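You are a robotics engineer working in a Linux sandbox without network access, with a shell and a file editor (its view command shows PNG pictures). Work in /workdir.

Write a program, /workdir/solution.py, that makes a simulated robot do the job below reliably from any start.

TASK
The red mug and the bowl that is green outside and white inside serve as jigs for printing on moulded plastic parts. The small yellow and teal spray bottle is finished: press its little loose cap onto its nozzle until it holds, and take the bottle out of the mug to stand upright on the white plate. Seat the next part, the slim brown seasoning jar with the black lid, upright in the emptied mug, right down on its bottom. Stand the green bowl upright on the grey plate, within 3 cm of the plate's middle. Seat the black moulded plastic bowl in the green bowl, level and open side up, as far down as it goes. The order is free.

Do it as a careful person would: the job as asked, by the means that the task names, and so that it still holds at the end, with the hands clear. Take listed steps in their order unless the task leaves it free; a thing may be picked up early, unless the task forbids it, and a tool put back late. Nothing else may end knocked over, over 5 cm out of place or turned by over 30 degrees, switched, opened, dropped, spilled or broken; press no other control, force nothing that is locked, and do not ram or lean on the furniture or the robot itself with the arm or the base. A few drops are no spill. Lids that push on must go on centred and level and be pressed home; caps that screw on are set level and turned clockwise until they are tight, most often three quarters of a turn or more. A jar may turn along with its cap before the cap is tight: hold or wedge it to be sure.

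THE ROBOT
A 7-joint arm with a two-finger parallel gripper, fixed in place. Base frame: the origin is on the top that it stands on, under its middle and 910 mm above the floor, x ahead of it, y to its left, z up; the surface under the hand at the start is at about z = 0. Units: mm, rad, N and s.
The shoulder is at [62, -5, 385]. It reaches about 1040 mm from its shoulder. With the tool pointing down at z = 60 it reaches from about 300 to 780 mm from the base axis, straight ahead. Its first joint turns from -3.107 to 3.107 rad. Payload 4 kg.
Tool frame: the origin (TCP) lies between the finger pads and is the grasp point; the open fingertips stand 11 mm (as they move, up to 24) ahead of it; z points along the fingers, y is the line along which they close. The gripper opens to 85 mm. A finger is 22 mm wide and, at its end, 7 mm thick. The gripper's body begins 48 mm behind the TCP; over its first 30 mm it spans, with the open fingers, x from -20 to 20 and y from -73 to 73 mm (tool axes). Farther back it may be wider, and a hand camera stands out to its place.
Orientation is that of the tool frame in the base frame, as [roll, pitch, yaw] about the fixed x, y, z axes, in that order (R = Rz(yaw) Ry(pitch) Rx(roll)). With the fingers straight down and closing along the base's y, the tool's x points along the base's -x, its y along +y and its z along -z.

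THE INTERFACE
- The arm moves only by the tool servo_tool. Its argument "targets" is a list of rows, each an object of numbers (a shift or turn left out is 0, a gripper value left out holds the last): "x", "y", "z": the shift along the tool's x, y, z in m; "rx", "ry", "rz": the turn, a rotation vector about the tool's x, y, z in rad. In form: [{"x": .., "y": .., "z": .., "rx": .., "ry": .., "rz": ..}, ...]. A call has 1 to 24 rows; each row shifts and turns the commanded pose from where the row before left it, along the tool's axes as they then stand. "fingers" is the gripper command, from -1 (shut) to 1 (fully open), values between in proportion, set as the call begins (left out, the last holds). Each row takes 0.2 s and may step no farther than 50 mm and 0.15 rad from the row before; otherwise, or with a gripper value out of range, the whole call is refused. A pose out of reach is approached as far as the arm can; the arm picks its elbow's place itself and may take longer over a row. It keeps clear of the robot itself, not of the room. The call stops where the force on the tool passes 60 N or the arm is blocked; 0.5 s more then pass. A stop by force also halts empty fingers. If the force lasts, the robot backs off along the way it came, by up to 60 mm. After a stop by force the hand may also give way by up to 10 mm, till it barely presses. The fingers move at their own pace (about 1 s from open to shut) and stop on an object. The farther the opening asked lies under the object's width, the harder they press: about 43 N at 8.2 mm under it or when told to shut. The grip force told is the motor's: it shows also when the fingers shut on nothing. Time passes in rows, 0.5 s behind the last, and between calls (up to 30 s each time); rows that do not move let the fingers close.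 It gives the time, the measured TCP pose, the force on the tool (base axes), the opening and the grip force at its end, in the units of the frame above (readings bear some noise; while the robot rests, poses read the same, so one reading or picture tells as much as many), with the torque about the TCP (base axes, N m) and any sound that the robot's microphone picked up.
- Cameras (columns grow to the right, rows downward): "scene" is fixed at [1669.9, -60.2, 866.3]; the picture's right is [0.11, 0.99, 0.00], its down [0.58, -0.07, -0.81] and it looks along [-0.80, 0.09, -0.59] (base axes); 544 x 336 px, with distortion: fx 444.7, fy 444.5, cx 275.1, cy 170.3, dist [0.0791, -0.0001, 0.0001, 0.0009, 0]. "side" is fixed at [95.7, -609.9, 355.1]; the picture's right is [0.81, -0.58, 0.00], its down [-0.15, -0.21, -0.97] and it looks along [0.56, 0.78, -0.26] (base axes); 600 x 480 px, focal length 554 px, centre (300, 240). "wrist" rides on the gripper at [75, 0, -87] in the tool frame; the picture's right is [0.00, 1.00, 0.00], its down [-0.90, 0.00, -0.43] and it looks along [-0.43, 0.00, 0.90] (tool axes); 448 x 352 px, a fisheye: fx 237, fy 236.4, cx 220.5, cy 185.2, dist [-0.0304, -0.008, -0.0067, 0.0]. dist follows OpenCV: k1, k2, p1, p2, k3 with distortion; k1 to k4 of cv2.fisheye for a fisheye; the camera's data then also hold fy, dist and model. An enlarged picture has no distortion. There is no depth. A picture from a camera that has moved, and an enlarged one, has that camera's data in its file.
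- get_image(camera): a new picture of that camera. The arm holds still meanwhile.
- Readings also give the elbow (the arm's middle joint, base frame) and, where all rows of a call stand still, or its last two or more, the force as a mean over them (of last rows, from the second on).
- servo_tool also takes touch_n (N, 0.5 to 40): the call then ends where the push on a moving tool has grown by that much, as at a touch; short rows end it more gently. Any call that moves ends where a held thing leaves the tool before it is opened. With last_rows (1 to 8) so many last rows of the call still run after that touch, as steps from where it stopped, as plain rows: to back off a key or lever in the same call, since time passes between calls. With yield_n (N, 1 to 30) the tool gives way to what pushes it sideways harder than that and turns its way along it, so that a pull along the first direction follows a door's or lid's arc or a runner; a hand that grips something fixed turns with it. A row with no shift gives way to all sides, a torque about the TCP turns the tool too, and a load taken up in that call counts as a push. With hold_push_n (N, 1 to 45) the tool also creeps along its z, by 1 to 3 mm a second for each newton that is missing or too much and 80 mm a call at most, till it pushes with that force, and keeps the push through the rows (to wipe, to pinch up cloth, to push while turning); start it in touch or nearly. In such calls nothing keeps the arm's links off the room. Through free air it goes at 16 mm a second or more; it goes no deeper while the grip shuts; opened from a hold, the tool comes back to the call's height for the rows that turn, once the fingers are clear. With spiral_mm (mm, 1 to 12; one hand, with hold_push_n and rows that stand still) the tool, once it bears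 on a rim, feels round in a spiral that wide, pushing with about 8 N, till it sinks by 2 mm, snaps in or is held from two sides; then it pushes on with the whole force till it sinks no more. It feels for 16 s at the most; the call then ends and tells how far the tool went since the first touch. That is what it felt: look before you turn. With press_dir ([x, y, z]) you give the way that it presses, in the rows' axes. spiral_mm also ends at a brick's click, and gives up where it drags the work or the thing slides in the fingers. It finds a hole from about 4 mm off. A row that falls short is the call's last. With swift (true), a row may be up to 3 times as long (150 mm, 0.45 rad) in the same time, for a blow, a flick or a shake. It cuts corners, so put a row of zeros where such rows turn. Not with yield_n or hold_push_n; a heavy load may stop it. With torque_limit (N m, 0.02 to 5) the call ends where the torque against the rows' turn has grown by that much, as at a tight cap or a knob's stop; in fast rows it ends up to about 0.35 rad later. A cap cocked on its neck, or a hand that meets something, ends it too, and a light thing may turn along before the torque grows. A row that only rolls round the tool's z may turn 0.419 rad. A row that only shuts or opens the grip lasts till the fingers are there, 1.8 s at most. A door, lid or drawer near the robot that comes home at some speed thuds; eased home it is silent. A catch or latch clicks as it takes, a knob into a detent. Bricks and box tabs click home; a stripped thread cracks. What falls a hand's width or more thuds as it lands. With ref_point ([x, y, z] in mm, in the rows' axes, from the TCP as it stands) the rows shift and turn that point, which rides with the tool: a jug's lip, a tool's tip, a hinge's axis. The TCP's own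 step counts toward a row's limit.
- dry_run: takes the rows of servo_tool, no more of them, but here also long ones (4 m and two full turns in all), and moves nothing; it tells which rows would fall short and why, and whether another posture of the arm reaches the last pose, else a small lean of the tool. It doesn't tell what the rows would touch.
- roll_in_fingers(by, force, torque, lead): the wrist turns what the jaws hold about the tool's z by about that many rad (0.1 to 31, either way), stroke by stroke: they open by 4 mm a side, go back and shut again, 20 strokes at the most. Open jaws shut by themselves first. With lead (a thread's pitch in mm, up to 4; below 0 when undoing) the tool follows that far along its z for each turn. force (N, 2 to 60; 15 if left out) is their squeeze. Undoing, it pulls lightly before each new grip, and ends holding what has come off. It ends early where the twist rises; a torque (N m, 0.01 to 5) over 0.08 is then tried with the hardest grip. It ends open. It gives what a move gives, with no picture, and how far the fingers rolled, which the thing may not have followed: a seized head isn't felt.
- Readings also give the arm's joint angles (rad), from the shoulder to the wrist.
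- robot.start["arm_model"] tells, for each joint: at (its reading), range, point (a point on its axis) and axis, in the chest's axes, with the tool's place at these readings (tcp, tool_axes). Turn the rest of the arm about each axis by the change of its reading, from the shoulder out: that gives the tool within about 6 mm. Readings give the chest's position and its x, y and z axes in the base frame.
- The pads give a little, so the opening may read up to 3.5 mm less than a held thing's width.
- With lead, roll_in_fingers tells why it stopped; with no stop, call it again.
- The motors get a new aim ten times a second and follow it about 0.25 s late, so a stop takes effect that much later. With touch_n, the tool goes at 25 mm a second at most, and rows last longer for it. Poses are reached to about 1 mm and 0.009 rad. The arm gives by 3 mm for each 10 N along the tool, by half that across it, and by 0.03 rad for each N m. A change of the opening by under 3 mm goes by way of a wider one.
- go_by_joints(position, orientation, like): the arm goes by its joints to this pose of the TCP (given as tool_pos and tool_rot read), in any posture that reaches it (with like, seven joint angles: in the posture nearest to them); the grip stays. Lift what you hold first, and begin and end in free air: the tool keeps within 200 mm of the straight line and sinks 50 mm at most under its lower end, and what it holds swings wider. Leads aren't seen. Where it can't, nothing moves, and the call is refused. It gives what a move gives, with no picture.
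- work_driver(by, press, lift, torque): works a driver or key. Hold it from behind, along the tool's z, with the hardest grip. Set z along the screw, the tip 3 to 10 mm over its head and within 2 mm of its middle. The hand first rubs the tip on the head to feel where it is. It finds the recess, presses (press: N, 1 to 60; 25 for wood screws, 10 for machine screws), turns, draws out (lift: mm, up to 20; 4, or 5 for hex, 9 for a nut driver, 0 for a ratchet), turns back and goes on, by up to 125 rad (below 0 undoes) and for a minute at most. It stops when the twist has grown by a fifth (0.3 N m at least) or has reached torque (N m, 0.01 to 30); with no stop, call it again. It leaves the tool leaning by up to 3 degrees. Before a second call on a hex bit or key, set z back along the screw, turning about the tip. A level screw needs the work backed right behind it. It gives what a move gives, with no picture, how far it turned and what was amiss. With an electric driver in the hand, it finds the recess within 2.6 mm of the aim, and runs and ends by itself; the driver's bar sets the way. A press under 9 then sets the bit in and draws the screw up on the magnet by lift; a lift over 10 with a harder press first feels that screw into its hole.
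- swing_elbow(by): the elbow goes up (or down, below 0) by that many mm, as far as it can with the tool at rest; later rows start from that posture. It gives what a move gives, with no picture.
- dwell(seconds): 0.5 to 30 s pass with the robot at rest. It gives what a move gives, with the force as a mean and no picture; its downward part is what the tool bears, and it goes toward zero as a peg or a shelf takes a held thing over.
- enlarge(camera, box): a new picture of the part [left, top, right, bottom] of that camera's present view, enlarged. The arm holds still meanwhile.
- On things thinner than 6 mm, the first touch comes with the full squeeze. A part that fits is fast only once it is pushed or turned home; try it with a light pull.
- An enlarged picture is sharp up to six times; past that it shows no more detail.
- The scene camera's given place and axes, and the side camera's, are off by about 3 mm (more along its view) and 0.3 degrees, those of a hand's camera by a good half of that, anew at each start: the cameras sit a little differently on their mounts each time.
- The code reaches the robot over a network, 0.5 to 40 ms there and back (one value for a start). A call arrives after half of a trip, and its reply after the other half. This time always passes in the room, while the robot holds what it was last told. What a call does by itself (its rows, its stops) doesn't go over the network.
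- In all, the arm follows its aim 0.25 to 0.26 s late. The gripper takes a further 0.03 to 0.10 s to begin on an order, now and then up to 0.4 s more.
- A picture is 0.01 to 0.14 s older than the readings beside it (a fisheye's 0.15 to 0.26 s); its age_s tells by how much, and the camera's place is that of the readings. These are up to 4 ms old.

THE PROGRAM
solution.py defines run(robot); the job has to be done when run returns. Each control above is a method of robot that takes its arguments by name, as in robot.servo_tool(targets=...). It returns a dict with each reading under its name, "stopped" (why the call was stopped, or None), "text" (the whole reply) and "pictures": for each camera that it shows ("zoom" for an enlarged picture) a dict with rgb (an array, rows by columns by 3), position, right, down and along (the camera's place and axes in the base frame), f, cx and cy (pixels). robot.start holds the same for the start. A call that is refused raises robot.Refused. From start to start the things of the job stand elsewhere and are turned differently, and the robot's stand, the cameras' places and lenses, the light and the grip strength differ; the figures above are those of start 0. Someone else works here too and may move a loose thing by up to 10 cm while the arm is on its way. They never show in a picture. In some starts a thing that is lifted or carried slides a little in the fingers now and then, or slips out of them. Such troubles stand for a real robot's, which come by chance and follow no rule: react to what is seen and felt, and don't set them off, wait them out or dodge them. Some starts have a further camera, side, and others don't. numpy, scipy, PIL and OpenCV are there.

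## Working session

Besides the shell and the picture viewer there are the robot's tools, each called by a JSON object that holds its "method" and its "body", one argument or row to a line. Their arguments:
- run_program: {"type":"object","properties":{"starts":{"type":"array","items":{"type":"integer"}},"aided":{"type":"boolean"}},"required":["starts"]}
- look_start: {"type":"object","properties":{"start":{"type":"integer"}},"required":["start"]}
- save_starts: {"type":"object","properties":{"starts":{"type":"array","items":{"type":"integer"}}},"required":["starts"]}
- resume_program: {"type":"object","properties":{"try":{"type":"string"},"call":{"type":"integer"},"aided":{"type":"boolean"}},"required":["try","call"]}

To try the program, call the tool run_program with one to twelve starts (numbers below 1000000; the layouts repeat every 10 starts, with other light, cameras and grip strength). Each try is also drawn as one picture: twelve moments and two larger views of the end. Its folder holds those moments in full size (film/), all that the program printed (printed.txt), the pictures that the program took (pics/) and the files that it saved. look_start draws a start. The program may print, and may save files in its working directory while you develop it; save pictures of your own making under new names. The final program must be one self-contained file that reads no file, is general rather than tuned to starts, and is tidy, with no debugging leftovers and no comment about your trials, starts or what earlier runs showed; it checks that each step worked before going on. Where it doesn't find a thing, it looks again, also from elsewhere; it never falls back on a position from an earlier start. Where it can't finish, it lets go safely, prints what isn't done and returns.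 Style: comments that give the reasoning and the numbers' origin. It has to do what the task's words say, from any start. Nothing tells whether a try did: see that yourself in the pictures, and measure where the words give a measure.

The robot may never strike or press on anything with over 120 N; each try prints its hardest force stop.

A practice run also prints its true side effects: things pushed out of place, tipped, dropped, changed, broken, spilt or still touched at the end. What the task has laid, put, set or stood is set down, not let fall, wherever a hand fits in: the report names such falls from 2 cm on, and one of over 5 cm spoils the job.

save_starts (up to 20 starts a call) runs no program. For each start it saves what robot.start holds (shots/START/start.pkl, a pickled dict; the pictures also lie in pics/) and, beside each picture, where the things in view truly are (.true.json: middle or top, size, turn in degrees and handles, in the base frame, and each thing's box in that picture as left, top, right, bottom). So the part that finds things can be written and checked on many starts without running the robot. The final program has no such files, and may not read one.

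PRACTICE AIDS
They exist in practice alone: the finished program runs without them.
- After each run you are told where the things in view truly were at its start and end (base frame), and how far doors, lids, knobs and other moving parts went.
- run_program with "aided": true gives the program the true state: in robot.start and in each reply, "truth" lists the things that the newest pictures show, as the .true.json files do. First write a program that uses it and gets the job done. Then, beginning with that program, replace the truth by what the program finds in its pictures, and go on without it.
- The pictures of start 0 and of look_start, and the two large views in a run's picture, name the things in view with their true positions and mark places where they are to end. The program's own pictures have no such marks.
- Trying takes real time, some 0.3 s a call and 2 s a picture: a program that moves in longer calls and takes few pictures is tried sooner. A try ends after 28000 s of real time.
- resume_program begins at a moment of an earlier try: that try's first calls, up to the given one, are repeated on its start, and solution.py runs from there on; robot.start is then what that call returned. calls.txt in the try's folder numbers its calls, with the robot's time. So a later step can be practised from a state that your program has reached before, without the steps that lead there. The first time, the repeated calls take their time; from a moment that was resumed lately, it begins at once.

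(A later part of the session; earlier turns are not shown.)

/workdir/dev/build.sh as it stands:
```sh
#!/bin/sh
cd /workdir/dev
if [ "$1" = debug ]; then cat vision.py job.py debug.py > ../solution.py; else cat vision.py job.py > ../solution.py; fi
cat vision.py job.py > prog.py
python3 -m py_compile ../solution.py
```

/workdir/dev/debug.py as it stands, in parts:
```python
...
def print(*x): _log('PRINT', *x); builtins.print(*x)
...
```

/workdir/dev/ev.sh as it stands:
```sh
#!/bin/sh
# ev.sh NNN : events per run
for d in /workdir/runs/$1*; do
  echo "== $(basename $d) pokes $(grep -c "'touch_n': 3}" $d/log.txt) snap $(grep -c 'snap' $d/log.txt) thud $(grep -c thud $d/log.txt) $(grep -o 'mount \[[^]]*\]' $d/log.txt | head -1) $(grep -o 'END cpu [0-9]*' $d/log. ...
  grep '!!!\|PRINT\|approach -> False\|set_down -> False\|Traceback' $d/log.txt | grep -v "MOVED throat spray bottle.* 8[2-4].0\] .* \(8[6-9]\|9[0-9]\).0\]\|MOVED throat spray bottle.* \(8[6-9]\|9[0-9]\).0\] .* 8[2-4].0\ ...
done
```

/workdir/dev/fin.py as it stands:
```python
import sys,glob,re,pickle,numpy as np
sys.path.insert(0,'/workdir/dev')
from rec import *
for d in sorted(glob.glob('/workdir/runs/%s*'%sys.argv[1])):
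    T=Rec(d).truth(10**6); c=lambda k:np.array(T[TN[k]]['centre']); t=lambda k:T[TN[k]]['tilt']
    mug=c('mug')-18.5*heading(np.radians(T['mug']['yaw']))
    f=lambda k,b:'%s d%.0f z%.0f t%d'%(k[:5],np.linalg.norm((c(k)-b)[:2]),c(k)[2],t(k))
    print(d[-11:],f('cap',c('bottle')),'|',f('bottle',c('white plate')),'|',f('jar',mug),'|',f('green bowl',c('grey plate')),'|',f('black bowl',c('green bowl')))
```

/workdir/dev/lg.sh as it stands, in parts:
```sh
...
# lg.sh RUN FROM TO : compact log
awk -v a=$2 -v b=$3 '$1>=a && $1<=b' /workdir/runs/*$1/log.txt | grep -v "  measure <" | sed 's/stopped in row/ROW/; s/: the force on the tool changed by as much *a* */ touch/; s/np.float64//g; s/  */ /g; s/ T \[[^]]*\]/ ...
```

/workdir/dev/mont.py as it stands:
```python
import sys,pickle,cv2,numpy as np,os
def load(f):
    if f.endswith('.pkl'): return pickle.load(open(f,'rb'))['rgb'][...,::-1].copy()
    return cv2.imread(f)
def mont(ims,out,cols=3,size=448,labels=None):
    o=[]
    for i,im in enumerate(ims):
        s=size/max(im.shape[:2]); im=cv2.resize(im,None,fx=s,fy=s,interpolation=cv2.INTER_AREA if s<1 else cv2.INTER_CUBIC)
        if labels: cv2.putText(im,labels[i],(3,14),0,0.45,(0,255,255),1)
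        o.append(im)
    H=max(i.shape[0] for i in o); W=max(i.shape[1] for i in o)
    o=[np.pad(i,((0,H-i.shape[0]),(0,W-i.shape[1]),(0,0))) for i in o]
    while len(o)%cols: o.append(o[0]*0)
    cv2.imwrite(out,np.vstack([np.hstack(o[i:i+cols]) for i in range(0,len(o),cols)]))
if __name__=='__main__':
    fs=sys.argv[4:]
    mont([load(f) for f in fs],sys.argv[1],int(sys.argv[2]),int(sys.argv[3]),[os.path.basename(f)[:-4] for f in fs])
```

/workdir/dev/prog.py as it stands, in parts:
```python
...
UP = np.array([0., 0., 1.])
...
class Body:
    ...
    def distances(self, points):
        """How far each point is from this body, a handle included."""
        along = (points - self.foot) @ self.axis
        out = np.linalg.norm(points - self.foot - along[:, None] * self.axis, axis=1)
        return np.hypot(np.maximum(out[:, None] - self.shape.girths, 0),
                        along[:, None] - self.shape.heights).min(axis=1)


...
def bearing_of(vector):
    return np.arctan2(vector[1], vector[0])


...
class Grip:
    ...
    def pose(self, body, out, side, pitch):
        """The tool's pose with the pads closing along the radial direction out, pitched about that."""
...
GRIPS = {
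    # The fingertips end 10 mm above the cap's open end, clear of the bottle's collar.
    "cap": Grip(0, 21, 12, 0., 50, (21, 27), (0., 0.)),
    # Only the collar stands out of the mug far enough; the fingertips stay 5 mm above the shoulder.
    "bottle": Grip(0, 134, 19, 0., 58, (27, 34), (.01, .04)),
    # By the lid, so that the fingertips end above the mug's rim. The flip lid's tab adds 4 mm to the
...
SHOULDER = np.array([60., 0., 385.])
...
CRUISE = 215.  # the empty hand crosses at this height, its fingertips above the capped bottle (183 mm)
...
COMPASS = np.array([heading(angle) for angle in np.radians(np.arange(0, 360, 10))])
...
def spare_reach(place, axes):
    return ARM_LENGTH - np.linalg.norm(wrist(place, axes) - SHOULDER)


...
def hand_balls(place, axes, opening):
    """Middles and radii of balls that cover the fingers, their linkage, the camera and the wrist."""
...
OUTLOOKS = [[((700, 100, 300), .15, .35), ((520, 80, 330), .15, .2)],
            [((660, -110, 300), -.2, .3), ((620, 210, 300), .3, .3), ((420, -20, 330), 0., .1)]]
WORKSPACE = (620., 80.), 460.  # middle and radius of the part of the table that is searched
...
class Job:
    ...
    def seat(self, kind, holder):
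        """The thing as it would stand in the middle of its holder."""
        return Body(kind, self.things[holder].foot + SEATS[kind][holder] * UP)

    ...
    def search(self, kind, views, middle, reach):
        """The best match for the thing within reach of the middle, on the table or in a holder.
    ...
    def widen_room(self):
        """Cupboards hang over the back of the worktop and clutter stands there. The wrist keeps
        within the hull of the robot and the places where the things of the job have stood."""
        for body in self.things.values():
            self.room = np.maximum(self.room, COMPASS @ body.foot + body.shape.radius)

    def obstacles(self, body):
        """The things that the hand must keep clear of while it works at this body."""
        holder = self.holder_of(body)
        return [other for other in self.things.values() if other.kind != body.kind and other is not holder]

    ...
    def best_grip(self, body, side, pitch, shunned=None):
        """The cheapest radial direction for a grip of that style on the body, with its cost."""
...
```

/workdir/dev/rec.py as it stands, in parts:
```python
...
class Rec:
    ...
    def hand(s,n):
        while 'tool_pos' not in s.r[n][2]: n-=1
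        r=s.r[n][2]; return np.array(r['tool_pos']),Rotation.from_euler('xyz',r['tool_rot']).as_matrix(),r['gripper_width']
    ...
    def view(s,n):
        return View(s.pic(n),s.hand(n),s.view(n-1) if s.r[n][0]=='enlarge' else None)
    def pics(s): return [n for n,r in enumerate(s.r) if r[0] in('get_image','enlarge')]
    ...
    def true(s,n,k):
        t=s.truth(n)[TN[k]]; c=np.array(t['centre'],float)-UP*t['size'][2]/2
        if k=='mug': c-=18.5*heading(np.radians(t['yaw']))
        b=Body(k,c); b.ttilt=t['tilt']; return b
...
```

{"method": "run_program", "body": {
  "starts": [171,172,173,174,176,182,186,189],
  "aided": true
}}

```text
start 171: the program ran to its end; ended at 487 s after 336 calls; force stops 0; side effects: none; picture: runs/039_start171/film.png
truly, at the start (base frame, mm): throat spray bottle middle [680.0, -20.0, 83.0], turned 0.0 degrees; small serving plate middle [499.0, -11.0, 13.0], turned -99.0 degrees; seasoning jar middle [528.0, 200.0, 63.0], turned -132.0 degrees; mug middle [680.0, -38.0, 48.0], turned -90.0 degrees; cereal bowl middle [850.0, 200.0, 34.0], turned 0.0 degrees; side plate middle [840.0, 10.0, 10.0], turned 0.0 degrees; black plastic bowl middle [712.0, 307.0, 30.0], turned 0.0 degrees; seasoning jar flip lid middle [528.0, 200.0, 130.0], turned to -0.0 degrees (shut 0.0, open 150.0); clear salad tub middle [310.0, 317.0, 43.0], turned 95.0 degrees; spinach leaf middle [278.0, 246.0, 9.0], turned 21.0 degrees; spinach leaf middle [340.0, 313.0, 8.0], turned 90.0 degrees
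truly, at the end (base frame, mm): throat spray bottle middle [498.0, -10.0, 82.0], turned 1.0 degrees; small serving plate middle [499.0, -11.0, 13.0], turned -99.0 degrees; seasoning jar middle [683.0, -22.0, 70.0], turned 111.0 degrees; mug middle [680.0, -38.0, 48.0], turned -90.0 degrees; cereal bowl middle [848.0, 7.0, 40.0], turned -52.0 degrees; side plate middle [840.0, 10.0, 10.0], turned 0.0 degrees; black plastic bowl middle [848.0, 8.0, 64.0], turned -30.0 degrees; lid middle [498.0, -10.0, 166.0], turned -77.0 degrees; seasoning jar flip lid middle [683.0, -22.0, 137.0], turned to 0.0 degrees (shut 0.0, open 150.0); spinach leaf middle [278.0, 246.0, 9.0], turned 21.0 degrees; spinach leaf middle [340.0, 313.0, 8.0], turned 90.0 degrees; clear salad tub middle [310.0, 317.0, 43.0], turned 95.0 degrees
truly, parts that move: seasoning jar flip lid turns from 0 (shut) to 150 (open) degrees: -0 at the start, -0 to -0 on the way, 0 at the end; salt canister spout turns from 0 (shut) to 60 (open) degrees: -0 at the start, -0 to -0 on the way, -0 at the end; egg carton lid turns from 0 (shut) to 165 (open) degrees: 6.9 at the start, 6.9 to 6.9 on the way, 6.9 at the end
Trouble: x
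Trouble: x
Trouble: the thing left the fingers

start 172: the program ran to its end; ended at 423 s after 285 calls; force stops 0; side effects: none; picture: runs/039_start172/film.png
truly, at the start (base frame, mm): throat spray bottle middle [730.0, -20.0, 83.0], turned 0.0 degrees; small serving plate middle [335.0, -17.0, 13.0], turned -172.0 degrees; seasoning jar middle [604.0, 231.0, 63.0], turned -104.0 degrees; mug middle [730.0, -38.0, 48.0], turned -90.0 degrees; cereal bowl middle [900.0, 200.0, 34.0], turned 0.0 degrees; side plate middle [890.0, 10.0, 10.0], turned 0.0 degrees; black plastic bowl middle [762.0, 307.0, 30.0], turned 0.0 degrees; seasoning jar flip lid middle [604.0, 231.0, 130.0], turned to -0.0 degrees (shut 0.0, open 150.0); lid middle [720.0, 100.0, 16.0], turned 0.0 degrees; spinach leaf middle [328.0, 246.0, 9.0], turned 21.0 degrees; clear salad tub middle [360.0, 317.0, 43.0], turned 95.0 degrees; spinach leaf middle [390.0, 313.0, 8.0], turned 90.0 degrees
truly, at the end (base frame, mm): throat spray bottle middle [334.0, -17.0, 82.0], turned 0.0 degrees; small serving plate middle [335.0, -17.0, 13.0], turned -172.0 degrees; seasoning jar middle [733.0, -22.0, 70.0], turned -127.0 degrees; mug middle [730.0, -38.0, 48.0], turned -90.0 degrees; cereal bowl middle [896.0, 10.0, 40.0], turned -49.0 degrees; side plate middle [890.0, 10.0, 10.0], turned 0.0 degrees; black plastic bowl middle [896.0, 10.0, 64.0], turned -71.0 degrees; lid middle [334.0, -17.0, 166.0], turned -79.0 degrees; seasoning jar flip lid middle [733.0, -22.0, 137.0], turned to 0.0 degrees (shut 0.0, open 150.0); spinach leaf middle [328.0, 246.0, 9.0], turned 21.0 degrees
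truly, parts that move: seasoning jar flip lid turns from 0 (shut) to 150 (open) degrees: -0 at the start, -0 to -0 on the way, 0 at the end; salt canister spout turns from 0 (shut) to 60 (open) degrees: -0 at the start, -0 to -0 on the way, -0 at the end; egg carton lid turns from 0 (shut) to 165 (open) degrees: 6.9 at the start, 6.9 to 6.9 on the way, 6.9 at the end
Trouble: x
Trouble: x

start 173: the program ran to its end; ended at 459 s after 333 calls; force stops 0; side effects: none; picture: runs/039_start173/film.png
truly, at the start (base frame, mm): throat spray bottle middle [680.0, -70.0, 83.0], turned 0.0 degrees; small serving plate middle [475.0, -20.0, 13.0], turned -91.0 degrees; seasoning jar middle [542.0, 189.0, 63.0], turned -143.0 degrees; mug middle [680.0, -88.0, 48.0], turned -90.0 degrees; cereal bowl middle [850.0, 150.0, 34.0], turned 0.0 degrees; side plate middle [849.0, -79.0, 10.0], turned 90.0 degrees; black plastic bowl middle [712.0, 257.0, 30.0], turned 0.0 degrees; seasoning jar flip lid middle [542.0, 189.0, 130.0], turned to -0.0 degrees (shut 0.0, open 150.0); bag of shredded cheese middle [494.0, 388.0, 54.0]; clear salad tub middle [310.0, 267.0, 43.0], turned 95.0 degrees; spinach leaf middle [340.0, 263.0, 8.0], turned 90.0 degrees; crumpled clear bag middle [628.0, 387.0, 41.0]; spinach leaf middle [288.0, 348.0, 9.0], turned 160.0 degrees; spinach leaf middle [278.0, 196.0, 9.0], turned 21.0 degrees; short pepper oil bottle middle [319.0, 556.0, 126.0], turned 50.0 degrees; wide herb oil bottle middle [439.0, 609.0, 129.0], turned 50.0 degrees
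truly, at the end (base frame, mm): throat spray bottle middle [476.0, -20.0, 82.0], turned 10.0 degrees; small serving plate middle [475.0, -20.0, 13.0], turned -91.0 degrees; seasoning jar middle [683.0, -68.0, 70.0], turned 97.0 degrees; mug middle [680.0, -88.0, 48.0], turned -90.0 degrees; cereal bowl middle [848.0, -74.0, 40.0], turned -61.0 degrees; side plate middle [849.0, -79.0, 10.0], turned 90.0 degrees; black plastic bowl middle [849.0, -74.0, 64.0], turned -89.0 degrees; lid middle [476.0, -20.0, 166.0], turned -79.0 degrees; seasoning jar flip lid middle [684.0, -68.0, 137.0], turned to 0.0 degrees (shut 0.0, open 150.0); spinach leaf middle [340.0, 263.0, 8.0], turned 90.0 degrees; clear salad tub middle [310.0, 267.0, 43.0], turned 95.0 degrees; bag of shredded cheese middle [494.0, 388.0, 54.0]; spinach leaf middle [278.0, 196.0, 9.0], turned 21.0 degrees; crumpled clear bag middle [628.0, 387.0, 41.0]
truly, parts that move: seasoning jar flip lid turns from 0 (shut) to 150 (open) degrees: -0 at the start, -0 to -0 on the way, 0 at the end; salt canister spout turns from 0 (shut) to 60 (open) degrees: -0 at the start, -0 to -0 on the way, -0 at the end; egg carton lid turns from 0 (shut) to 165 (open) degrees: 6.9 at the start, 6.9 to 6.9 on the way, 6.9 at the end
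Trouble: x
Trouble: x

start 174: the program ran to its end; ended at 443 s after 326 calls; force stops 0; side effects: none; picture: runs/039_start174/film.png
truly, at the start (base frame, mm): throat spray bottle middle [630.0, -20.0, 83.0], turned 0.0 degrees; small serving plate middle [452.0, -18.0, 13.0], turned -180.0 degrees; seasoning jar middle [500.0, 175.0, 63.0], turned -167.0 degrees; mug middle [630.0, -38.0, 48.0], turned -90.0 degrees; cereal bowl middle [800.0, 200.0, 34.0], turned 0.0 degrees; side plate middle [790.0, 10.0, 10.0], turned 0.0 degrees; black plastic bowl middle [662.0, 307.0, 30.0], turned 0.0 degrees; clear salad tub middle [260.0, 317.0, 43.0], turned 95.0 degrees; short pepper oil bottle middle [269.0, 606.0, 126.0], turned 50.0 degrees; spinach leaf middle [290.0, 313.0, 8.0], turned 90.0 degrees; spinach leaf middle [238.0, 398.0, 9.0], turned 160.0 degrees; bag of shredded cheese middle [444.0, 438.0, 54.0]; seasoning jar flip lid middle [500.0, 175.0, 130.0], turned to -0.0 degrees (shut 0.0, open 150.0); spinach leaf middle [228.0, 246.0, 9.0], turned 21.0 degrees; tall pepper oil bottle middle [254.0, 686.0, 173.0], turned 50.0 degrees; wide herb oil bottle middle [389.0, 659.0, 129.0], turned 50.0 degrees
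truly, at the end (base frame, mm): throat spray bottle middle [452.0, -19.0, 82.0], turned 0.0 degrees; small serving plate middle [452.0, -18.0, 13.0], turned -180.0 degrees; seasoning jar middle [631.0, -21.0, 70.0], turned 82.0 degrees; mug middle [630.0, -38.0, 48.0], turned -90.0 degrees; cereal bowl middle [794.0, 10.0, 40.0], turned -51.0 degrees; side plate middle [790.0, 10.0, 10.0], turned 0.0 degrees; black plastic bowl middle [795.0, 9.0, 64.0], turned -72.0 degrees; lid middle [452.0, -19.0, 166.0], turned -79.0 degrees; seasoning jar flip lid middle [632.0, -21.0, 137.0], turned to 0.0 degrees (shut 0.0, open 150.0); salt canister spout middle [830.0, 329.0, 137.0], turned to -0.0 degrees (shut 0.0, open 60.0)
truly, parts that move: seasoning jar flip lid turns from 0 (shut) to 150 (open) degrees: -0 at the start, -0 to -0 on the way, 0 at the end; salt canister spout turns from 0 (shut) to 60 (open) degrees: -0 at the start, -0 to -0 on the way, -0 at the end; egg carton lid turns from 0 (shut) to 165 (open) degrees: 6.9 at the start, 6.9 to 6.9 on the way, 6.9 at the end
Trouble: x
Trouble: the thing left the fingers
Trouble: x

start 176: the program ran to its end; ended at 373 s after 278 calls; force stops 0; side effects: none; picture: runs/039_start176/film.png
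truly, at the start (base frame, mm): throat spray bottle middle [730.0, -20.0, 83.0], turned 0.0 degrees; small serving plate middle [361.0, 8.0, 13.0], turned -170.0 degrees; seasoning jar middle [542.0, 266.0, 63.0], turned -110.0 degrees; mug middle [730.0, -38.0, 48.0], turned -90.0 degrees; cereal bowl middle [900.0, 200.0, 34.0], turned 0.0 degrees; side plate middle [890.0, 10.0, 10.0], turned 0.0 degrees; black plastic bowl middle [716.0, 263.0, 30.0], turned 89.0 degrees; clear salad tub middle [360.0, 317.0, 43.0], turned 95.0 degrees; spinach leaf middle [338.0, 398.0, 9.0], turned 160.0 degrees; spinach leaf middle [328.0, 246.0, 9.0], turned 21.0 degrees; spinach leaf middle [390.0, 313.0, 8.0], turned 90.0 degrees; seasoning jar flip lid middle [542.0, 266.0, 130.0], turned to -0.0 degrees (shut 0.0, open 150.0); short pepper oil bottle middle [369.0, 606.0, 126.0], turned 50.0 degrees; bag of shredded cheese middle [544.0, 438.0, 54.0]; tall pepper oil bottle middle [354.0, 686.0, 173.0], turned 50.0 degrees
truly, at the end (base frame, mm): throat spray bottle middle [362.0, 10.0, 82.0], turned 0.0 degrees; small serving plate middle [361.0, 8.0, 13.0], turned -170.0 degrees; seasoning jar middle [733.0, -16.0, 70.0], turned -135.0 degrees; mug middle [730.0, -38.0, 48.0], turned -90.0 degrees; cereal bowl middle [886.0, 7.0, 40.0], turned -76.0 degrees; side plate middle [890.0, 10.0, 10.0], turned 0.0 degrees; black plastic bowl middle [886.0, 7.0, 64.0], turned 41.0 degrees; lid middle [362.0, 10.0, 166.0], turned -80.0 degrees; seasoning jar flip lid middle [732.0, -16.0, 137.0], turned to 0.0 degrees (shut 0.0, open 150.0); spinach leaf middle [328.0, 246.0, 9.0], turned 21.0 degrees; clear salad tub middle [360.0, 317.0, 43.0], turned 95.0 degrees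; spinach leaf middle [390.0, 313.0, 8.0], turned 90.0 degrees
truly, parts that move: seasoning jar flip lid turns from 0 (shut) to 150 (open) degrees: -0 at the start, -0 to -0 on the way, 0 at the end; salt canister spout turns from 0 (shut) to 60 (open) degrees: -0 at the start, -0 to -0 on the way, -0 at the end
Trouble: x
Trouble: x

start 182: the program ran to its end; ended at 558 s after 350 calls; force stops 0; side effects: none; picture: runs/039_start182/film.png
truly, at the start (base frame, mm): throat spray bottle middle [730.0, -20.0, 83.0], turned 0.0 degrees; small serving plate middle [335.0, -17.0, 13.0], turned -172.0 degrees; seasoning jar middle [604.0, 231.0, 63.0], turned -104.0 degrees; mug middle [730.0, -38.0, 48.0], turned -90.0 degrees; cereal bowl middle [900.0, 200.0, 34.0], turned 0.0 degrees; side plate middle [890.0, 10.0, 10.0], turned 0.0 degrees; black plastic bowl middle [762.0, 307.0, 30.0], turned 0.0 degrees
truly, at the end (base frame, mm): throat spray bottle middle [335.0, -17.0, 82.0], turned 0.0 degrees; small serving plate middle [335.0, -17.0, 13.0], turned -172.0 degrees; seasoning jar middle [731.0, -21.0, 70.0], turned -125.0 degrees; mug middle [730.0, -38.0, 48.0], turned -90.0 degrees; cereal bowl middle [890.0, 18.0, 40.0], turned -48.0 degrees; side plate middle [890.0, 10.0, 10.0], turned 0.0 degrees; black plastic bowl middle [890.0, 17.0, 64.0], turned -95.0 degrees; lid middle [335.0, -17.0, 166.0], turned -79.0 degrees; seasoning jar flip lid middle [731.0, -20.0, 137.0], turned to -0.0 degrees (shut 0.0, open 150.0); spinach leaf middle [328.0, 246.0, 9.0], turned 21.0 degrees
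truly, parts that move: seasoning jar flip lid turns from 0 (shut) to 150 (open) degrees: -0 at the start, -0 to -0 on the way, -0 at the end; salt canister spout turns from 0 (shut) to 60 (open) degrees: -0 at the start, -0 to -0 on the way, -0 at the end; egg carton lid turns from 0 (shut) to 165 (open) degrees: 6.9 at the start, 6.9 to 6.9 on the way, 6.9 at the end
Trouble: x
Trouble: the green bowl hangs crooked in the fingers
Trouble: the thing left the fingers
Trouble: x

start 186: the program ran to its end; ended at 481 s after 293 calls; force stops 0; side effects: egg bowl tipped; picture: runs/039_start186/film.png
truly, at the start (base frame, mm): throat spray bottle middle [730.0, -20.0, 83.0], turned 0.0 degrees; small serving plate middle [361.0, 8.0, 13.0], turned -170.0 degrees; seasoning jar middle [542.0, 266.0, 63.0], turned -110.0 degrees; mug middle [730.0, -38.0, 48.0], turned -90.0 degrees; cereal bowl middle [900.0, 200.0, 34.0], turned 0.0 degrees; side plate middle [890.0, 10.0, 10.0], turned 0.0 degrees; black plastic bowl middle [716.0, 263.0, 30.0], turned 89.0 degrees
truly, at the end (base frame, mm): throat spray bottle middle [361.0, 8.0, 82.0], turned 0.0 degrees; small serving plate middle [361.0, 8.0, 13.0], turned -170.0 degrees; seasoning jar middle [734.0, -23.0, 70.0], turned -140.0 degrees; mug middle [731.0, -38.0, 48.0], turned -90.0 degrees; cereal bowl middle [892.0, 10.0, 40.0], turned -56.0 degrees; side plate middle [890.0, 10.0, 10.0], turned 0.0 degrees; black plastic bowl middle [875.0, 19.0, 84.0], turned 55.0 degrees; lid middle [361.0, 8.0, 166.0], turned -78.0 degrees; seasoning jar flip lid middle [734.0, -23.0, 137.0], turned to 0.0 degrees (shut 0.0, open 150.0); spinach leaf middle [328.0, 246.0, 9.0], turned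 21.0 degrees
truly, parts that move: seasoning jar flip lid turns from 0 (shut) to 150 (open) degrees: -0 at the start, -0 to -0 on the way, 0 at the end; salt canister spout turns from 0 (shut) to 60 (open) degrees: -0 at the start, -0 to -0 on the way, -0 at the end; egg carton lid turns from 0 (shut) to 165 (open) degrees: 6.9 at the start, 6.9 to 6.9 on the way, 6.9 at the end
Trouble: x
Trouble: the thing left the fingers
Trouble: x
Trouble: the hand cannot get at the black bowl
Trouble: the hand cannot get at the black bowl
Trouble: the hand cannot get at the black bowl
Trouble: the hand cannot get at the black bowl
Not done: seating the black bowl in or on the green bowl.

start 189: the program ran to its end; ended at 444 s after 264 calls; force stops 0; side effects: egg bowl tipped; picture: runs/039_start189/film.png
truly, at the start (base frame, mm): throat spray bottle middle [730.0, -20.0, 83.0], turned 0.0 degrees; small serving plate middle [494.0, 1.0, 13.0], turned -177.0 degrees; seasoning jar middle [544.0, 177.0, 63.0], turned 126.0 degrees; mug middle [730.0, -38.0, 48.0], turned -90.0 degrees; cereal bowl middle [900.0, 200.0, 34.0], turned 0.0 degrees; side plate middle [890.0, 10.0, 10.0], turned 0.0 degrees; black plastic bowl middle [719.0, 253.0, 30.0], turned 4.0 degrees; seasoning jar flip lid middle [544.0, 177.0, 130.0], turned to -0.0 degrees (shut 0.0, open 150.0); bag of shredded cheese middle [544.0, 438.0, 54.0]; clear salad tub middle [360.0, 317.0, 43.0], turned 95.0 degrees; spinach leaf middle [390.0, 313.0, 8.0], turned 90.0 degrees; spinach leaf middle [338.0, 398.0, 9.0], turned 160.0 degrees; spinach leaf middle [328.0, 246.0, 9.0], turned 21.0 degrees; crumpled clear bag middle [678.0, 437.0, 41.0]; short pepper oil bottle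 middle [369.0, 606.0, 126.0], turned 50.0 degrees; wide herb oil bottle middle [489.0, 659.0, 129.0], turned 50.0 degrees
truly, at the end (base frame, mm): throat spray bottle middle [494.0, -1.0, 82.0], turned -3.0 degrees; small serving plate middle [494.0, 1.0, 13.0], turned -176.0 degrees; seasoning jar middle [732.0, -23.0, 70.0], turned 105.0 degrees; mug middle [730.0, -38.0, 48.0], turned -90.0 degrees; cereal bowl middle [893.0, 11.0, 40.0], turned -65.0 degrees; side plate middle [890.0, 10.0, 10.0], turned 0.0 degrees; black plastic bowl middle [878.0, 15.0, 80.0], turned -59.0 degrees; lid middle [494.0, -1.0, 166.0], turned -81.0 degrees; seasoning jar flip lid middle [732.0, -23.0, 137.0], turned to -0.0 degrees (shut 0.0, open 150.0); spinach leaf middle [328.0, 246.0, 9.0], turned 21.0 degrees; clear salad tub middle [360.0, 317.0, 43.0], turned 95.0 degrees; spinach leaf middle [390.0, 313.0, 8.0], turned 90.0 degrees
truly, parts that move: seasoning jar flip lid turns from 0 (shut) to 150 (open) degrees: -0 at the start, -0 to 0.2 on the way, -0 at the end; salt canister spout turns from 0 (shut) to 60 (open) degrees: -0 at the start, -0 to -0 on the way, -0 at the end
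Trouble: x
Trouble: x
Trouble: the hand cannot get at the black bowl
Trouble: the hand cannot get at the black bowl
Trouble: the hand cannot get at the black bowl
Trouble: the hand cannot get at the black bowl
Trouble: the hand cannot get at the black bowl
Not done: seating the black bowl in or on the green bowl.
```

```bash
cd /workdir/dev; sh build.sh; python3 fin.py 039; for s in 186 189; do grep "plan_grip\|search 'black\|recognise 'black\|pick <" ../runs/039_start$s/log.txt | tail -5 | sed 's/  */ /g; s/np.float64//g' | cut -c1-200; done; cat > tp13.py <<'E'
from rec import *
for s in (186,189):
    R=Rec('/workdir/runs/039_start%d'%s); P=R.pics()
    PL=[np.array(o[0],float) for g in OUTLOOKS for o in g]
    sv=[]
    for n in P[::-1]:
        w=[i for i,p in enumerate(PL) if np.linalg.norm(p-R.hand(n)[0])<6]
        sv.insert(0,n)
        if w==[0]: break
    th={k:R.true(P[-1],k) for k in ('white plate','grey plate','green bowl','mug','jar','capped bottle')}
    j=Job.__new__(Job); j.held=None; j.things=th; j.room=COMPASS@SHOULDER+200.
    for k in ('green bowl','black bowl','jar'):
        b=R.true(7,k); j.room=np.maximum(j.room,COMPASS@b.foot+b.shape.radius)
    b=j.search('black bowl',[R.view(n) for n in sv],*WORKSPACE); th['black bowl']=b; j.widen_room()
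    print(s,b.foot,np.degrees([b.tilt,bearing_of(b.axis)]),R.true(P[-1],'black bowl').ttilt)
    goal=j.seat('black bowl','green bowl'); g=GRIPS['black bowl']
    for side in (-1,1):
        for pitch in (0,.4,.6,.8,1.,1.2,1.4):
            h,out=j.best_grip(b,side,pitch); t=j.best_grip(goal,side,pitch)[0]
            pl,ax=g.pose(b,out,side,pitch); m,r=hand_balls(pl,ax,g.opening)
            hover=pl-60*ax[:,2]
            print(side,pitch,'here %.0f there %.0f out %.0f'%(h,t,np.degrees(bearing_of(out))),'reach',np.array([spare_reach(pl,ax),spare_reach(pl+115*UP,ax),spare_reach(np.append(hover[:2],CRUISE),ax)]),'gap %.0f'%min((o.distances(m)-r).min() for o in j.obstacles(b)))
E
python3 tp13.py
```

```text
39_start171 cap d0 z166 t0 | bottl d1 z82 t0 | jar d4 z70 t0 | green d9 z40 t0 | black d1 z64 t3
39_start172 cap d0 z166 t0 | bottl d1 z82 t0 | jar d4 z70 t0 | green d6 z40 t0 | black d0 z64 t2
39_start173 cap d0 z166 t0 | bottl d1 z82 t0 | jar d3 z70 t0 | green d5 z40 t0 | black d1 z64 t2
39_start174 cap d0 z166 t0 | bottl d1 z82 t0 | jar d2 z70 t0 | green d4 z40 t0 | black d1 z64 t3
39_start176 cap d0 z166 t0 | bottl d2 z82 t0 | jar d5 z70 t0 | green d5 z40 t0 | black d0 z64 t1
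39_start182 cap d0 z166 t0 | bottl d0 z82 t0 | jar d2 z70 t0 | green d8 z40 t0 | black d1 z64 t3
39_start186 cap d0 z166 t0 | bottl d0 z82 t0 | jar d5 z70 t0 | green d2 z40 t0 | black d19 z84 t48
39_start189 cap d0 z166 t0 | bottl d2 z82 t0 | jar d4 z70 t0 | green d3 z40 t0 | black d16 z80 t41
263 plan_grip RAISES Trouble('the hand cannot get at the black bowl')
269 recognise 'black bowl' -> <black bowl [856. 29.2 64.4] tilt 50.7 sc 0.74 ERR [ 1.1 -0.5 -0.9] ttilt 48>
278 pick <black bowl [892.7 10.5 34.5] tilt 0.0 sc 0.00 ERR [ 17.7 -8.5 -20. ] ttilt 48>
278 plan_grip RAISES Trouble('the hand cannot get at the black bowl')
284 recognise 'black bowl' -> <black bowl [856.7 29.5 64.3] tilt 50.6 sc 0.74 ERR [ 1.8 -0.3 -1. ] ttilt 48>
258 recognise 'black bowl' -> <black bowl [857.4 21.9 61. ] tilt 46.1 sc 0.63 ERR [-0. 1.6 1.4] ttilt 41>
258 pick <black bowl [894.4 11.9 34.5] tilt 0.0 sc 0.00 ERR [ 16.4 -3.1 -16. ] ttilt 41>
258 plan_grip RAISES Trouble('the hand cannot get at the black bowl')
264 search 'black bowl' array([856.1, 22.4, 61.9]) (125.0) -> <black bowl [856.2 22. 62.1] tilt 46.5 sc 0.61 ERR [-1. 2. 2.4] ttilt 41>
264 recognise 'black bowl' -> <black bowl [856.2 22.4 61.9] tilt 46.6 sc 0.63 ERR [-1.1 2. 2.1] ttilt 41>
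186 [858.9  28.2  63.1] [ 47.6 -28.4] 48
-1 0 here 330 there 5 out 170 reach [-177.9 -189.7 -207.5] gap 57
-1 0.4 here 282 there 4 out 150 reach [-136.5 -148.2 -157.8] gap 79
-1 0.6 here 231 there 6 out 140 reach [ -92.2 -105.  -104.4] gap 85
-1 0.8 here 182 there 5 out 140 reach [-46.4 -56.3 -51.2] gap 79
-1 1.0 here 127 there 6 out 130 reach [12.6  2.  21.3] gap 65
-1 1.2 here 11 there 6 out 120 reach [66.6 56.8 89.1] gap 56
-1 1.4 here 12 there 5 out 120 reach [113.9 111.2 149.1] gap 32
1 0 here 332 there 13 out 170 reach [-177.9 -189.7 -207.5] gap 57
1 0.4 here 292 there 6 out -160 reach [-137.7 -151.6 -161.6] gap 41
1 0.6 here 248 there 16 out -140 reach [ -92.7 -107.  -109. ] gap 34
1 0.8 here 201 there 108 out -130 reach [-42.3 -57.2 -49.9] gap 35
1 1.0 here 151 there 42 out -120 reach [11.8 -2.  14.7] gap 37
1 1.2 here 22 there 107 out -140 reach [30.5 16.9 36. ] gap 33
1 1.4 here 15 there 111 out -150 reach [32.  23.8 38.1] gap 32
189 [860.9  20.9  59. ] [ 41.1 -14.9] 41
-1 0 here 314 there 3 out 180 reach [-165.  -179.2 -192.6] gap 56
-1 0.4 here 266 there 4 out 150 reach [-122.8 -138.2 -141.5] gap 77
-1 0.6 here 222 there 5 out 140 reach [-78.9 -94.9 -89.2] gap 84
-1 0.8 here 174 there 5 out 130 reach [-27.6 -43.5 -27.5] gap 89
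-1 1.0 here 19 there 6 out 130 reach [24.  11.  33.7] gap 66
-1 1.2 here 11 there 6 out 130 reach [69.8 62.3 89.7] gap 40
-1 1.4 here 14 there 5 out 120 reach [121.  118.3 156.7] gap 27
1 0 here 313 there 12 out 180 reach [-165.  -179.2 -192.6] gap 56
1 0.4 here 273 there 6 out -150 reach [-122.7 -138.3 -142.9] gap 46
1 0.6 here 230 there 15 out -140 reach [-79.2 -95.7 -91.9] gap 45
1 0.8 here 183 there 108 out -130 reach [-28.3 -44.6 -31.6] gap 46
1 1.0 here 32 there 41 out -120 reach [25.7 11.3 33.5] gap 50
1 1.2 here 15 there 107 out -140 reach [43.3 32.5 53. ] gap 43
1 1.4 here 11 there 111 out -150 reach [36.2 33.9 45.2] gap 35
```

```bash
cd /workdir; f=runs/039_start182/log.txt; n=$(grep -n "hangs crooked" $f | head -1 | cut -d: -f1); sed -n "$((n-7)),$((n+14))p" $f | sed 's/  */ /g; s/np.float64//g' | cut -c1-190; sh dev/ev.sh 039 | grep -v "MOVED\|Trouble: x\|FAULT\|cannot get" | cut -c1-130
```

```text
150 . servo 8 {'touch_n': 6} [825.1 186. 66.2] F [-1.4, -0.6, 0.1] T [0.01, 0.03, 0.03] w 36.5 
152 measure <green bowl [899.6 200. 0. ] tilt 0.0 sc 0.95 ERR [-0.4 0. 0. ] ttilt 0> -> <green bowl [899.6 200.2 0. ] tilt 0.0 sc 0.94 ERR [-0.4 0.2 0. ] ttilt 0>
153 . servo 1 [825.1 187.5 66. ] F [-0.3, 0.9, -0.3] T [0.01, -0.01, -0.01] w 36.5 
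153 approach -> True
154 . servo 1 {'fingers': -1.0} [825.7 187.5 67.4] F [1.5, 0.9, 2.3] T [-0.02, -0.1, -0.01] w 9.8 
155 . servo 4 [825.9 189.1 193.2] F [-0.6, 0.0, -3.4] T [-0.08, 0.2, -0.03] w 3.6 
157 measure_held -> <green bowl [904.1 203.3 122.7] tilt 3.6 sc 0.00 ERR [ 5.1 2.9 10.6] ttilt 5> hs 0.50 inhand [ 0.5 58.1 90. ] axis [ 1.7 11.4]
157 transfer RAISES Trouble('the green bowl hangs crooked in the fingers')
157 PRINT Trouble: the green bowl hangs crooked in the fingers
157 take_stock
157 put_back
158 !!! SLID cereal bowl [-0.5 56.8 65.5] -> [-0.6 51. 75.8] tilt 11 at [894.0, 200.0, 65.0]
158 . servo 24 {'touch_n': 4} [826.5 188.7 125.5] F [0.0, -0.5, -3.8] T [-0.05, 0.23, -0.02] w 4.6 
159 !!! SLID cereal bowl [-0.6 51. 75.8] -> [ 0.2 58.1 67.9] tilt 2 at [902.0, 201.0, 35.0]
159 . servo 24 {'touch_n': 4} [829.3 188. 85.3] F [-0.5, 0.9, -0.8] T [0.03, 0.02, 0.0] w 3.3 stopped in row 16: the force on the tool changed by as much 
160 . servo 1 {'fingers': -0.73} [828.7 187.7 83.2] F [0.0, -0.5, 0.2] T [0.05, -0.02, -0.03] w 10.6 
161 . servo 1 {'fingers': -0.15} [828.5 187.7 83.4] F [-0.3, 0.1, 0.6] T [0.05, -0.03, 0.0] w 36.2 
162 . servo 2 [813. 182.2 140.2] F [-0.3, -1.0, -0.8] T [0.02, -0.05, -0.02] w 36.2 
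162 survey ['white plate', 'grey plate', 'green bowl', 'black bowl', 'mug', 'capped bottle', 'jar']
163 . servo 3 [813.2 184.3 214.6] F [0.5, -0.3, -1.1] T [0.0, -0.01, -0.01] w 36.2 
164 . servo 15 [699.5 101.2 302.1] F [-0.2, -0.9, 0.0] T [0.04, 0.01, 0.01] w 36.2 
167 . servo 6 [517.7 79.5 329.5] F [0.4, 0.2, 0.1] T [0.02, -0.02, -0.04] w 36.2 
== 039_start171 pokes 2 snap 1 thud 0 mount [-1.9  3.8  2.6] END cpu 170
 35 !!! SLID lid [ 0.1 -0.4 15.8] -> [-1.3 0.1 11.4] tilt 1 at [682, -19, 167]
242 !!! SLID black plastic bowl [ 4.1 58.9 61.1] -> [ 3.9 44.5 145.8] tilt 5 at [844, 9, 64]
282 PRINT Trouble: the thing left the fingers
== 039_start172 pokes 3 snap 1 thud 0 mount [-1.7  1.4  2.4] END cpu 132
211 !!! SLID black plastic bowl [ 2.8 58.6 62. ] -> [ 2.4 46.4 130.3] tilt 32 at [882, 18, 80]
== 039_start173 pokes 1 snap 1 thud 0 mount [-1.2  0.2  1.7] END cpu 144
== 039_start174 pokes 3 snap 1 thud 0 mount [ 1.7 -0.1 -2.3] END cpu 158
200 !!! SLID cereal bowl [ 0.6 61.3 54.6] -> [ 0.4 60.9 57.9] tilt 1 at [708, -87, 210]
235 PRINT Trouble: the thing left the fingers
262 !!! SLID black plastic bowl [ 1.2 59. 60.9] -> [ 1.3 58.7 66.8] tilt 1 at [644, 299, 203]
268 !!! SLID black plastic bowl [ 0.5 58.6 66.9] -> [ 0.4 58.5 71.3] tilt 2 at [788, 14, 120]
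== 039_start176 pokes 3 snap 1 thud 0 mount [-2.1  0.8  2.9] END cpu 126
158 approach -> False
223 !!! SLID black plastic bowl [-3. 59. 60.9] -> [ -3.9 46.4 137.5] tilt 5 at [893, 9, 64]
== 039_start182 pokes 1 snap 1 thud 0 mount [ 1.6  0.1 -2.1] END cpu 197
157 PRINT Trouble: the green bowl hangs crooked in the fingers
158 !!! SLID cereal bowl [-0.5 56.8 65.5] -> [-0.6 51. 75.8] tilt 11 at [894, 200, 65]
159 !!! SLID cereal bowl [-0.6 51. 75.8] -> [ 0.2 58.1 67.9] tilt 2 at [902, 201, 35]
197 !!! SLID cereal bowl [ 0. 61.6 54.5] -> [-0.4 60.4 57.8] tilt 1 at [805, -88, 206]
232 PRINT Trouble: the thing left the fingers
277 !!! SLID black plastic bowl [-1.5 59.3 64.1] -> [ -2.6 45.5 149.4] tilt 3 at [893, 12, 64]
325 !!! SLID black plastic bowl [ 1.6 58.6 65.4] -> [ 1.6 61.3 62. ] tilt 4 at [890, 17, 64]
== 039_start186 pokes 1 snap 1 thud 0 mount [-0.6 -0.1  0.8] END cpu 176
153 PRINT Trouble: the thing left the fingers
224 !!! SLID black plastic bowl [ 1. 59.4 61.6] -> [ 1.1 45.5 134. ] tilt 48 at [875, 19, 84]
293 PRINT Not done: seating the black bowl in or on the green bowl.
== 039_start189 pokes 6 snap 1 thud 0 mount [-0.8  0.1  1.1] END cpu 184
212 !!! SLID black plastic bowl [ 2.3 58.9 64.5] -> [ 3.4 57.2 72.3] tilt 3 at [894, 12, 202]
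264 PRINT Not done: seating the black bowl in or on the green bowl.
```

```bash
cd /workdir; sh dev/build.sh; awk 'length>120' solution.py | wc -l; diff dev/sol_036.py solution.py; cp solution.py dev/sol_040.py; md5sum solution.py
```

```text
0
46a47
>              A hollow's colour is read on circles just above the rim, where the body cannot hide them.
80c81
<                         [("black", 45, 58, .7), ("black", 65, 58, .7)], (82, 56), .62),
---
>                         [("black", 45, 59, .6), ("black", 65, 59, .6)], (82, 56), .62),
84c85
<                         [("grey", 70, 20, .8), ("grey", 90, 20, .8)], (100, 19), .62),
---
>                         [("grey", 70, 21, .7), ("grey", 90, 21, .7)], (100, 19), .62),
267c268
<                 "grey": lambda: (light > 14) & (light < 85) & (a < 4) & (b < 3) & (chroma < 12),
---
>                 "grey": lambda: (light > 14) & (abs(a) < 4) & (b < 3),
511a513,515
>             # The heaviest load weighs under 5 N.
>             if np.linalg.norm(self.reply["ft_force"]) > 12:
>                 raise Trouble("the hand has met something")
684c688
<     if apart(a, b) > min(a.shape.radius, b.shape.radius) or a.foot[2] > b.top[2] or b.foot[2] > a.top[2]:
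---
>     if apart(a, b) > max(a.shape.radius, b.shape.radius) or a.foot[2] > b.top[2] or b.foot[2] > a.top[2]:
741c745,750
<         return self.or_askew(body, [old if old.tilt > LEVEL else body], views)
---
>         if old.tilt < LEVEL:
>             return self.or_askew(body, [body], views)
>         # Where the picture shows too little to measure the tilt anew, the known one may still hold.
>         best = self.or_askew(body, [old], views)
>         kept = fit(views, old, self.others(old.kind), FLAT, reach=7.)
>         return kept if kept.score > best.score + .05 else best
757,758c766,771
<         """The best match for the thing within reach of the middle, on the table or in a holder."""
<         regions, seats = [(0., middle, reach)], []
---
>         """The best match for the thing within reach of the middle, on the table or in a holder.
> 
>         From some heights an empty holder's rim passes for the thing, and may score up to 0.15 more.
>         So holders out of reach are left out, and a sound find on the table is given that much.
>         """
>         regions, seats, least = [(0., middle, reach)], [], SHAPES[kind].least
760,761c773,775
<             seats.append(self.seat(kind, holder))
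<             regions.append((seats[-1].foot[2], seats[-1].foot, .5 * SHAPES[holder].radius))
---
>             if np.linalg.norm(self.things[holder].foot[:2] - middle[:2]) < reach:
>                 seats.append(self.seat(kind, holder))
>                 regions.append((seats[-1].foot[2], seats[-1].foot, .5 * SHAPES[holder].radius))
769c783,784
<         found = sorted((fit(views, body, self.others(kind), FLAT) for body in spotted), key=lambda body: -body.score)
---
>         found = [fit(views, body, self.others(kind), FLAT) for body in spotted]
>         found.sort(key=lambda body: -body.score - .15 * (body.score > least and not self.holder_of(body)))
776c791
<         return best if best.score > SHAPES[kind].least or best.tilt > LEVEL else None
---
>         return best if best.score > least or best.tilt > LEVEL else None
811c826
<         """Measures a thing anew and tells whether it is that near to where it was thought to be.
---
>         """Measures a thing anew and tells whether it stands as was thought, within that many mm.
816c831
<             return apart(body, old) < within
---
>             return apart(body, old) < within and angle_between(body.axis, old.axis) < 3 * LEVEL
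63f144ddb23dd450885f8153ba9abd83  solution.py
```

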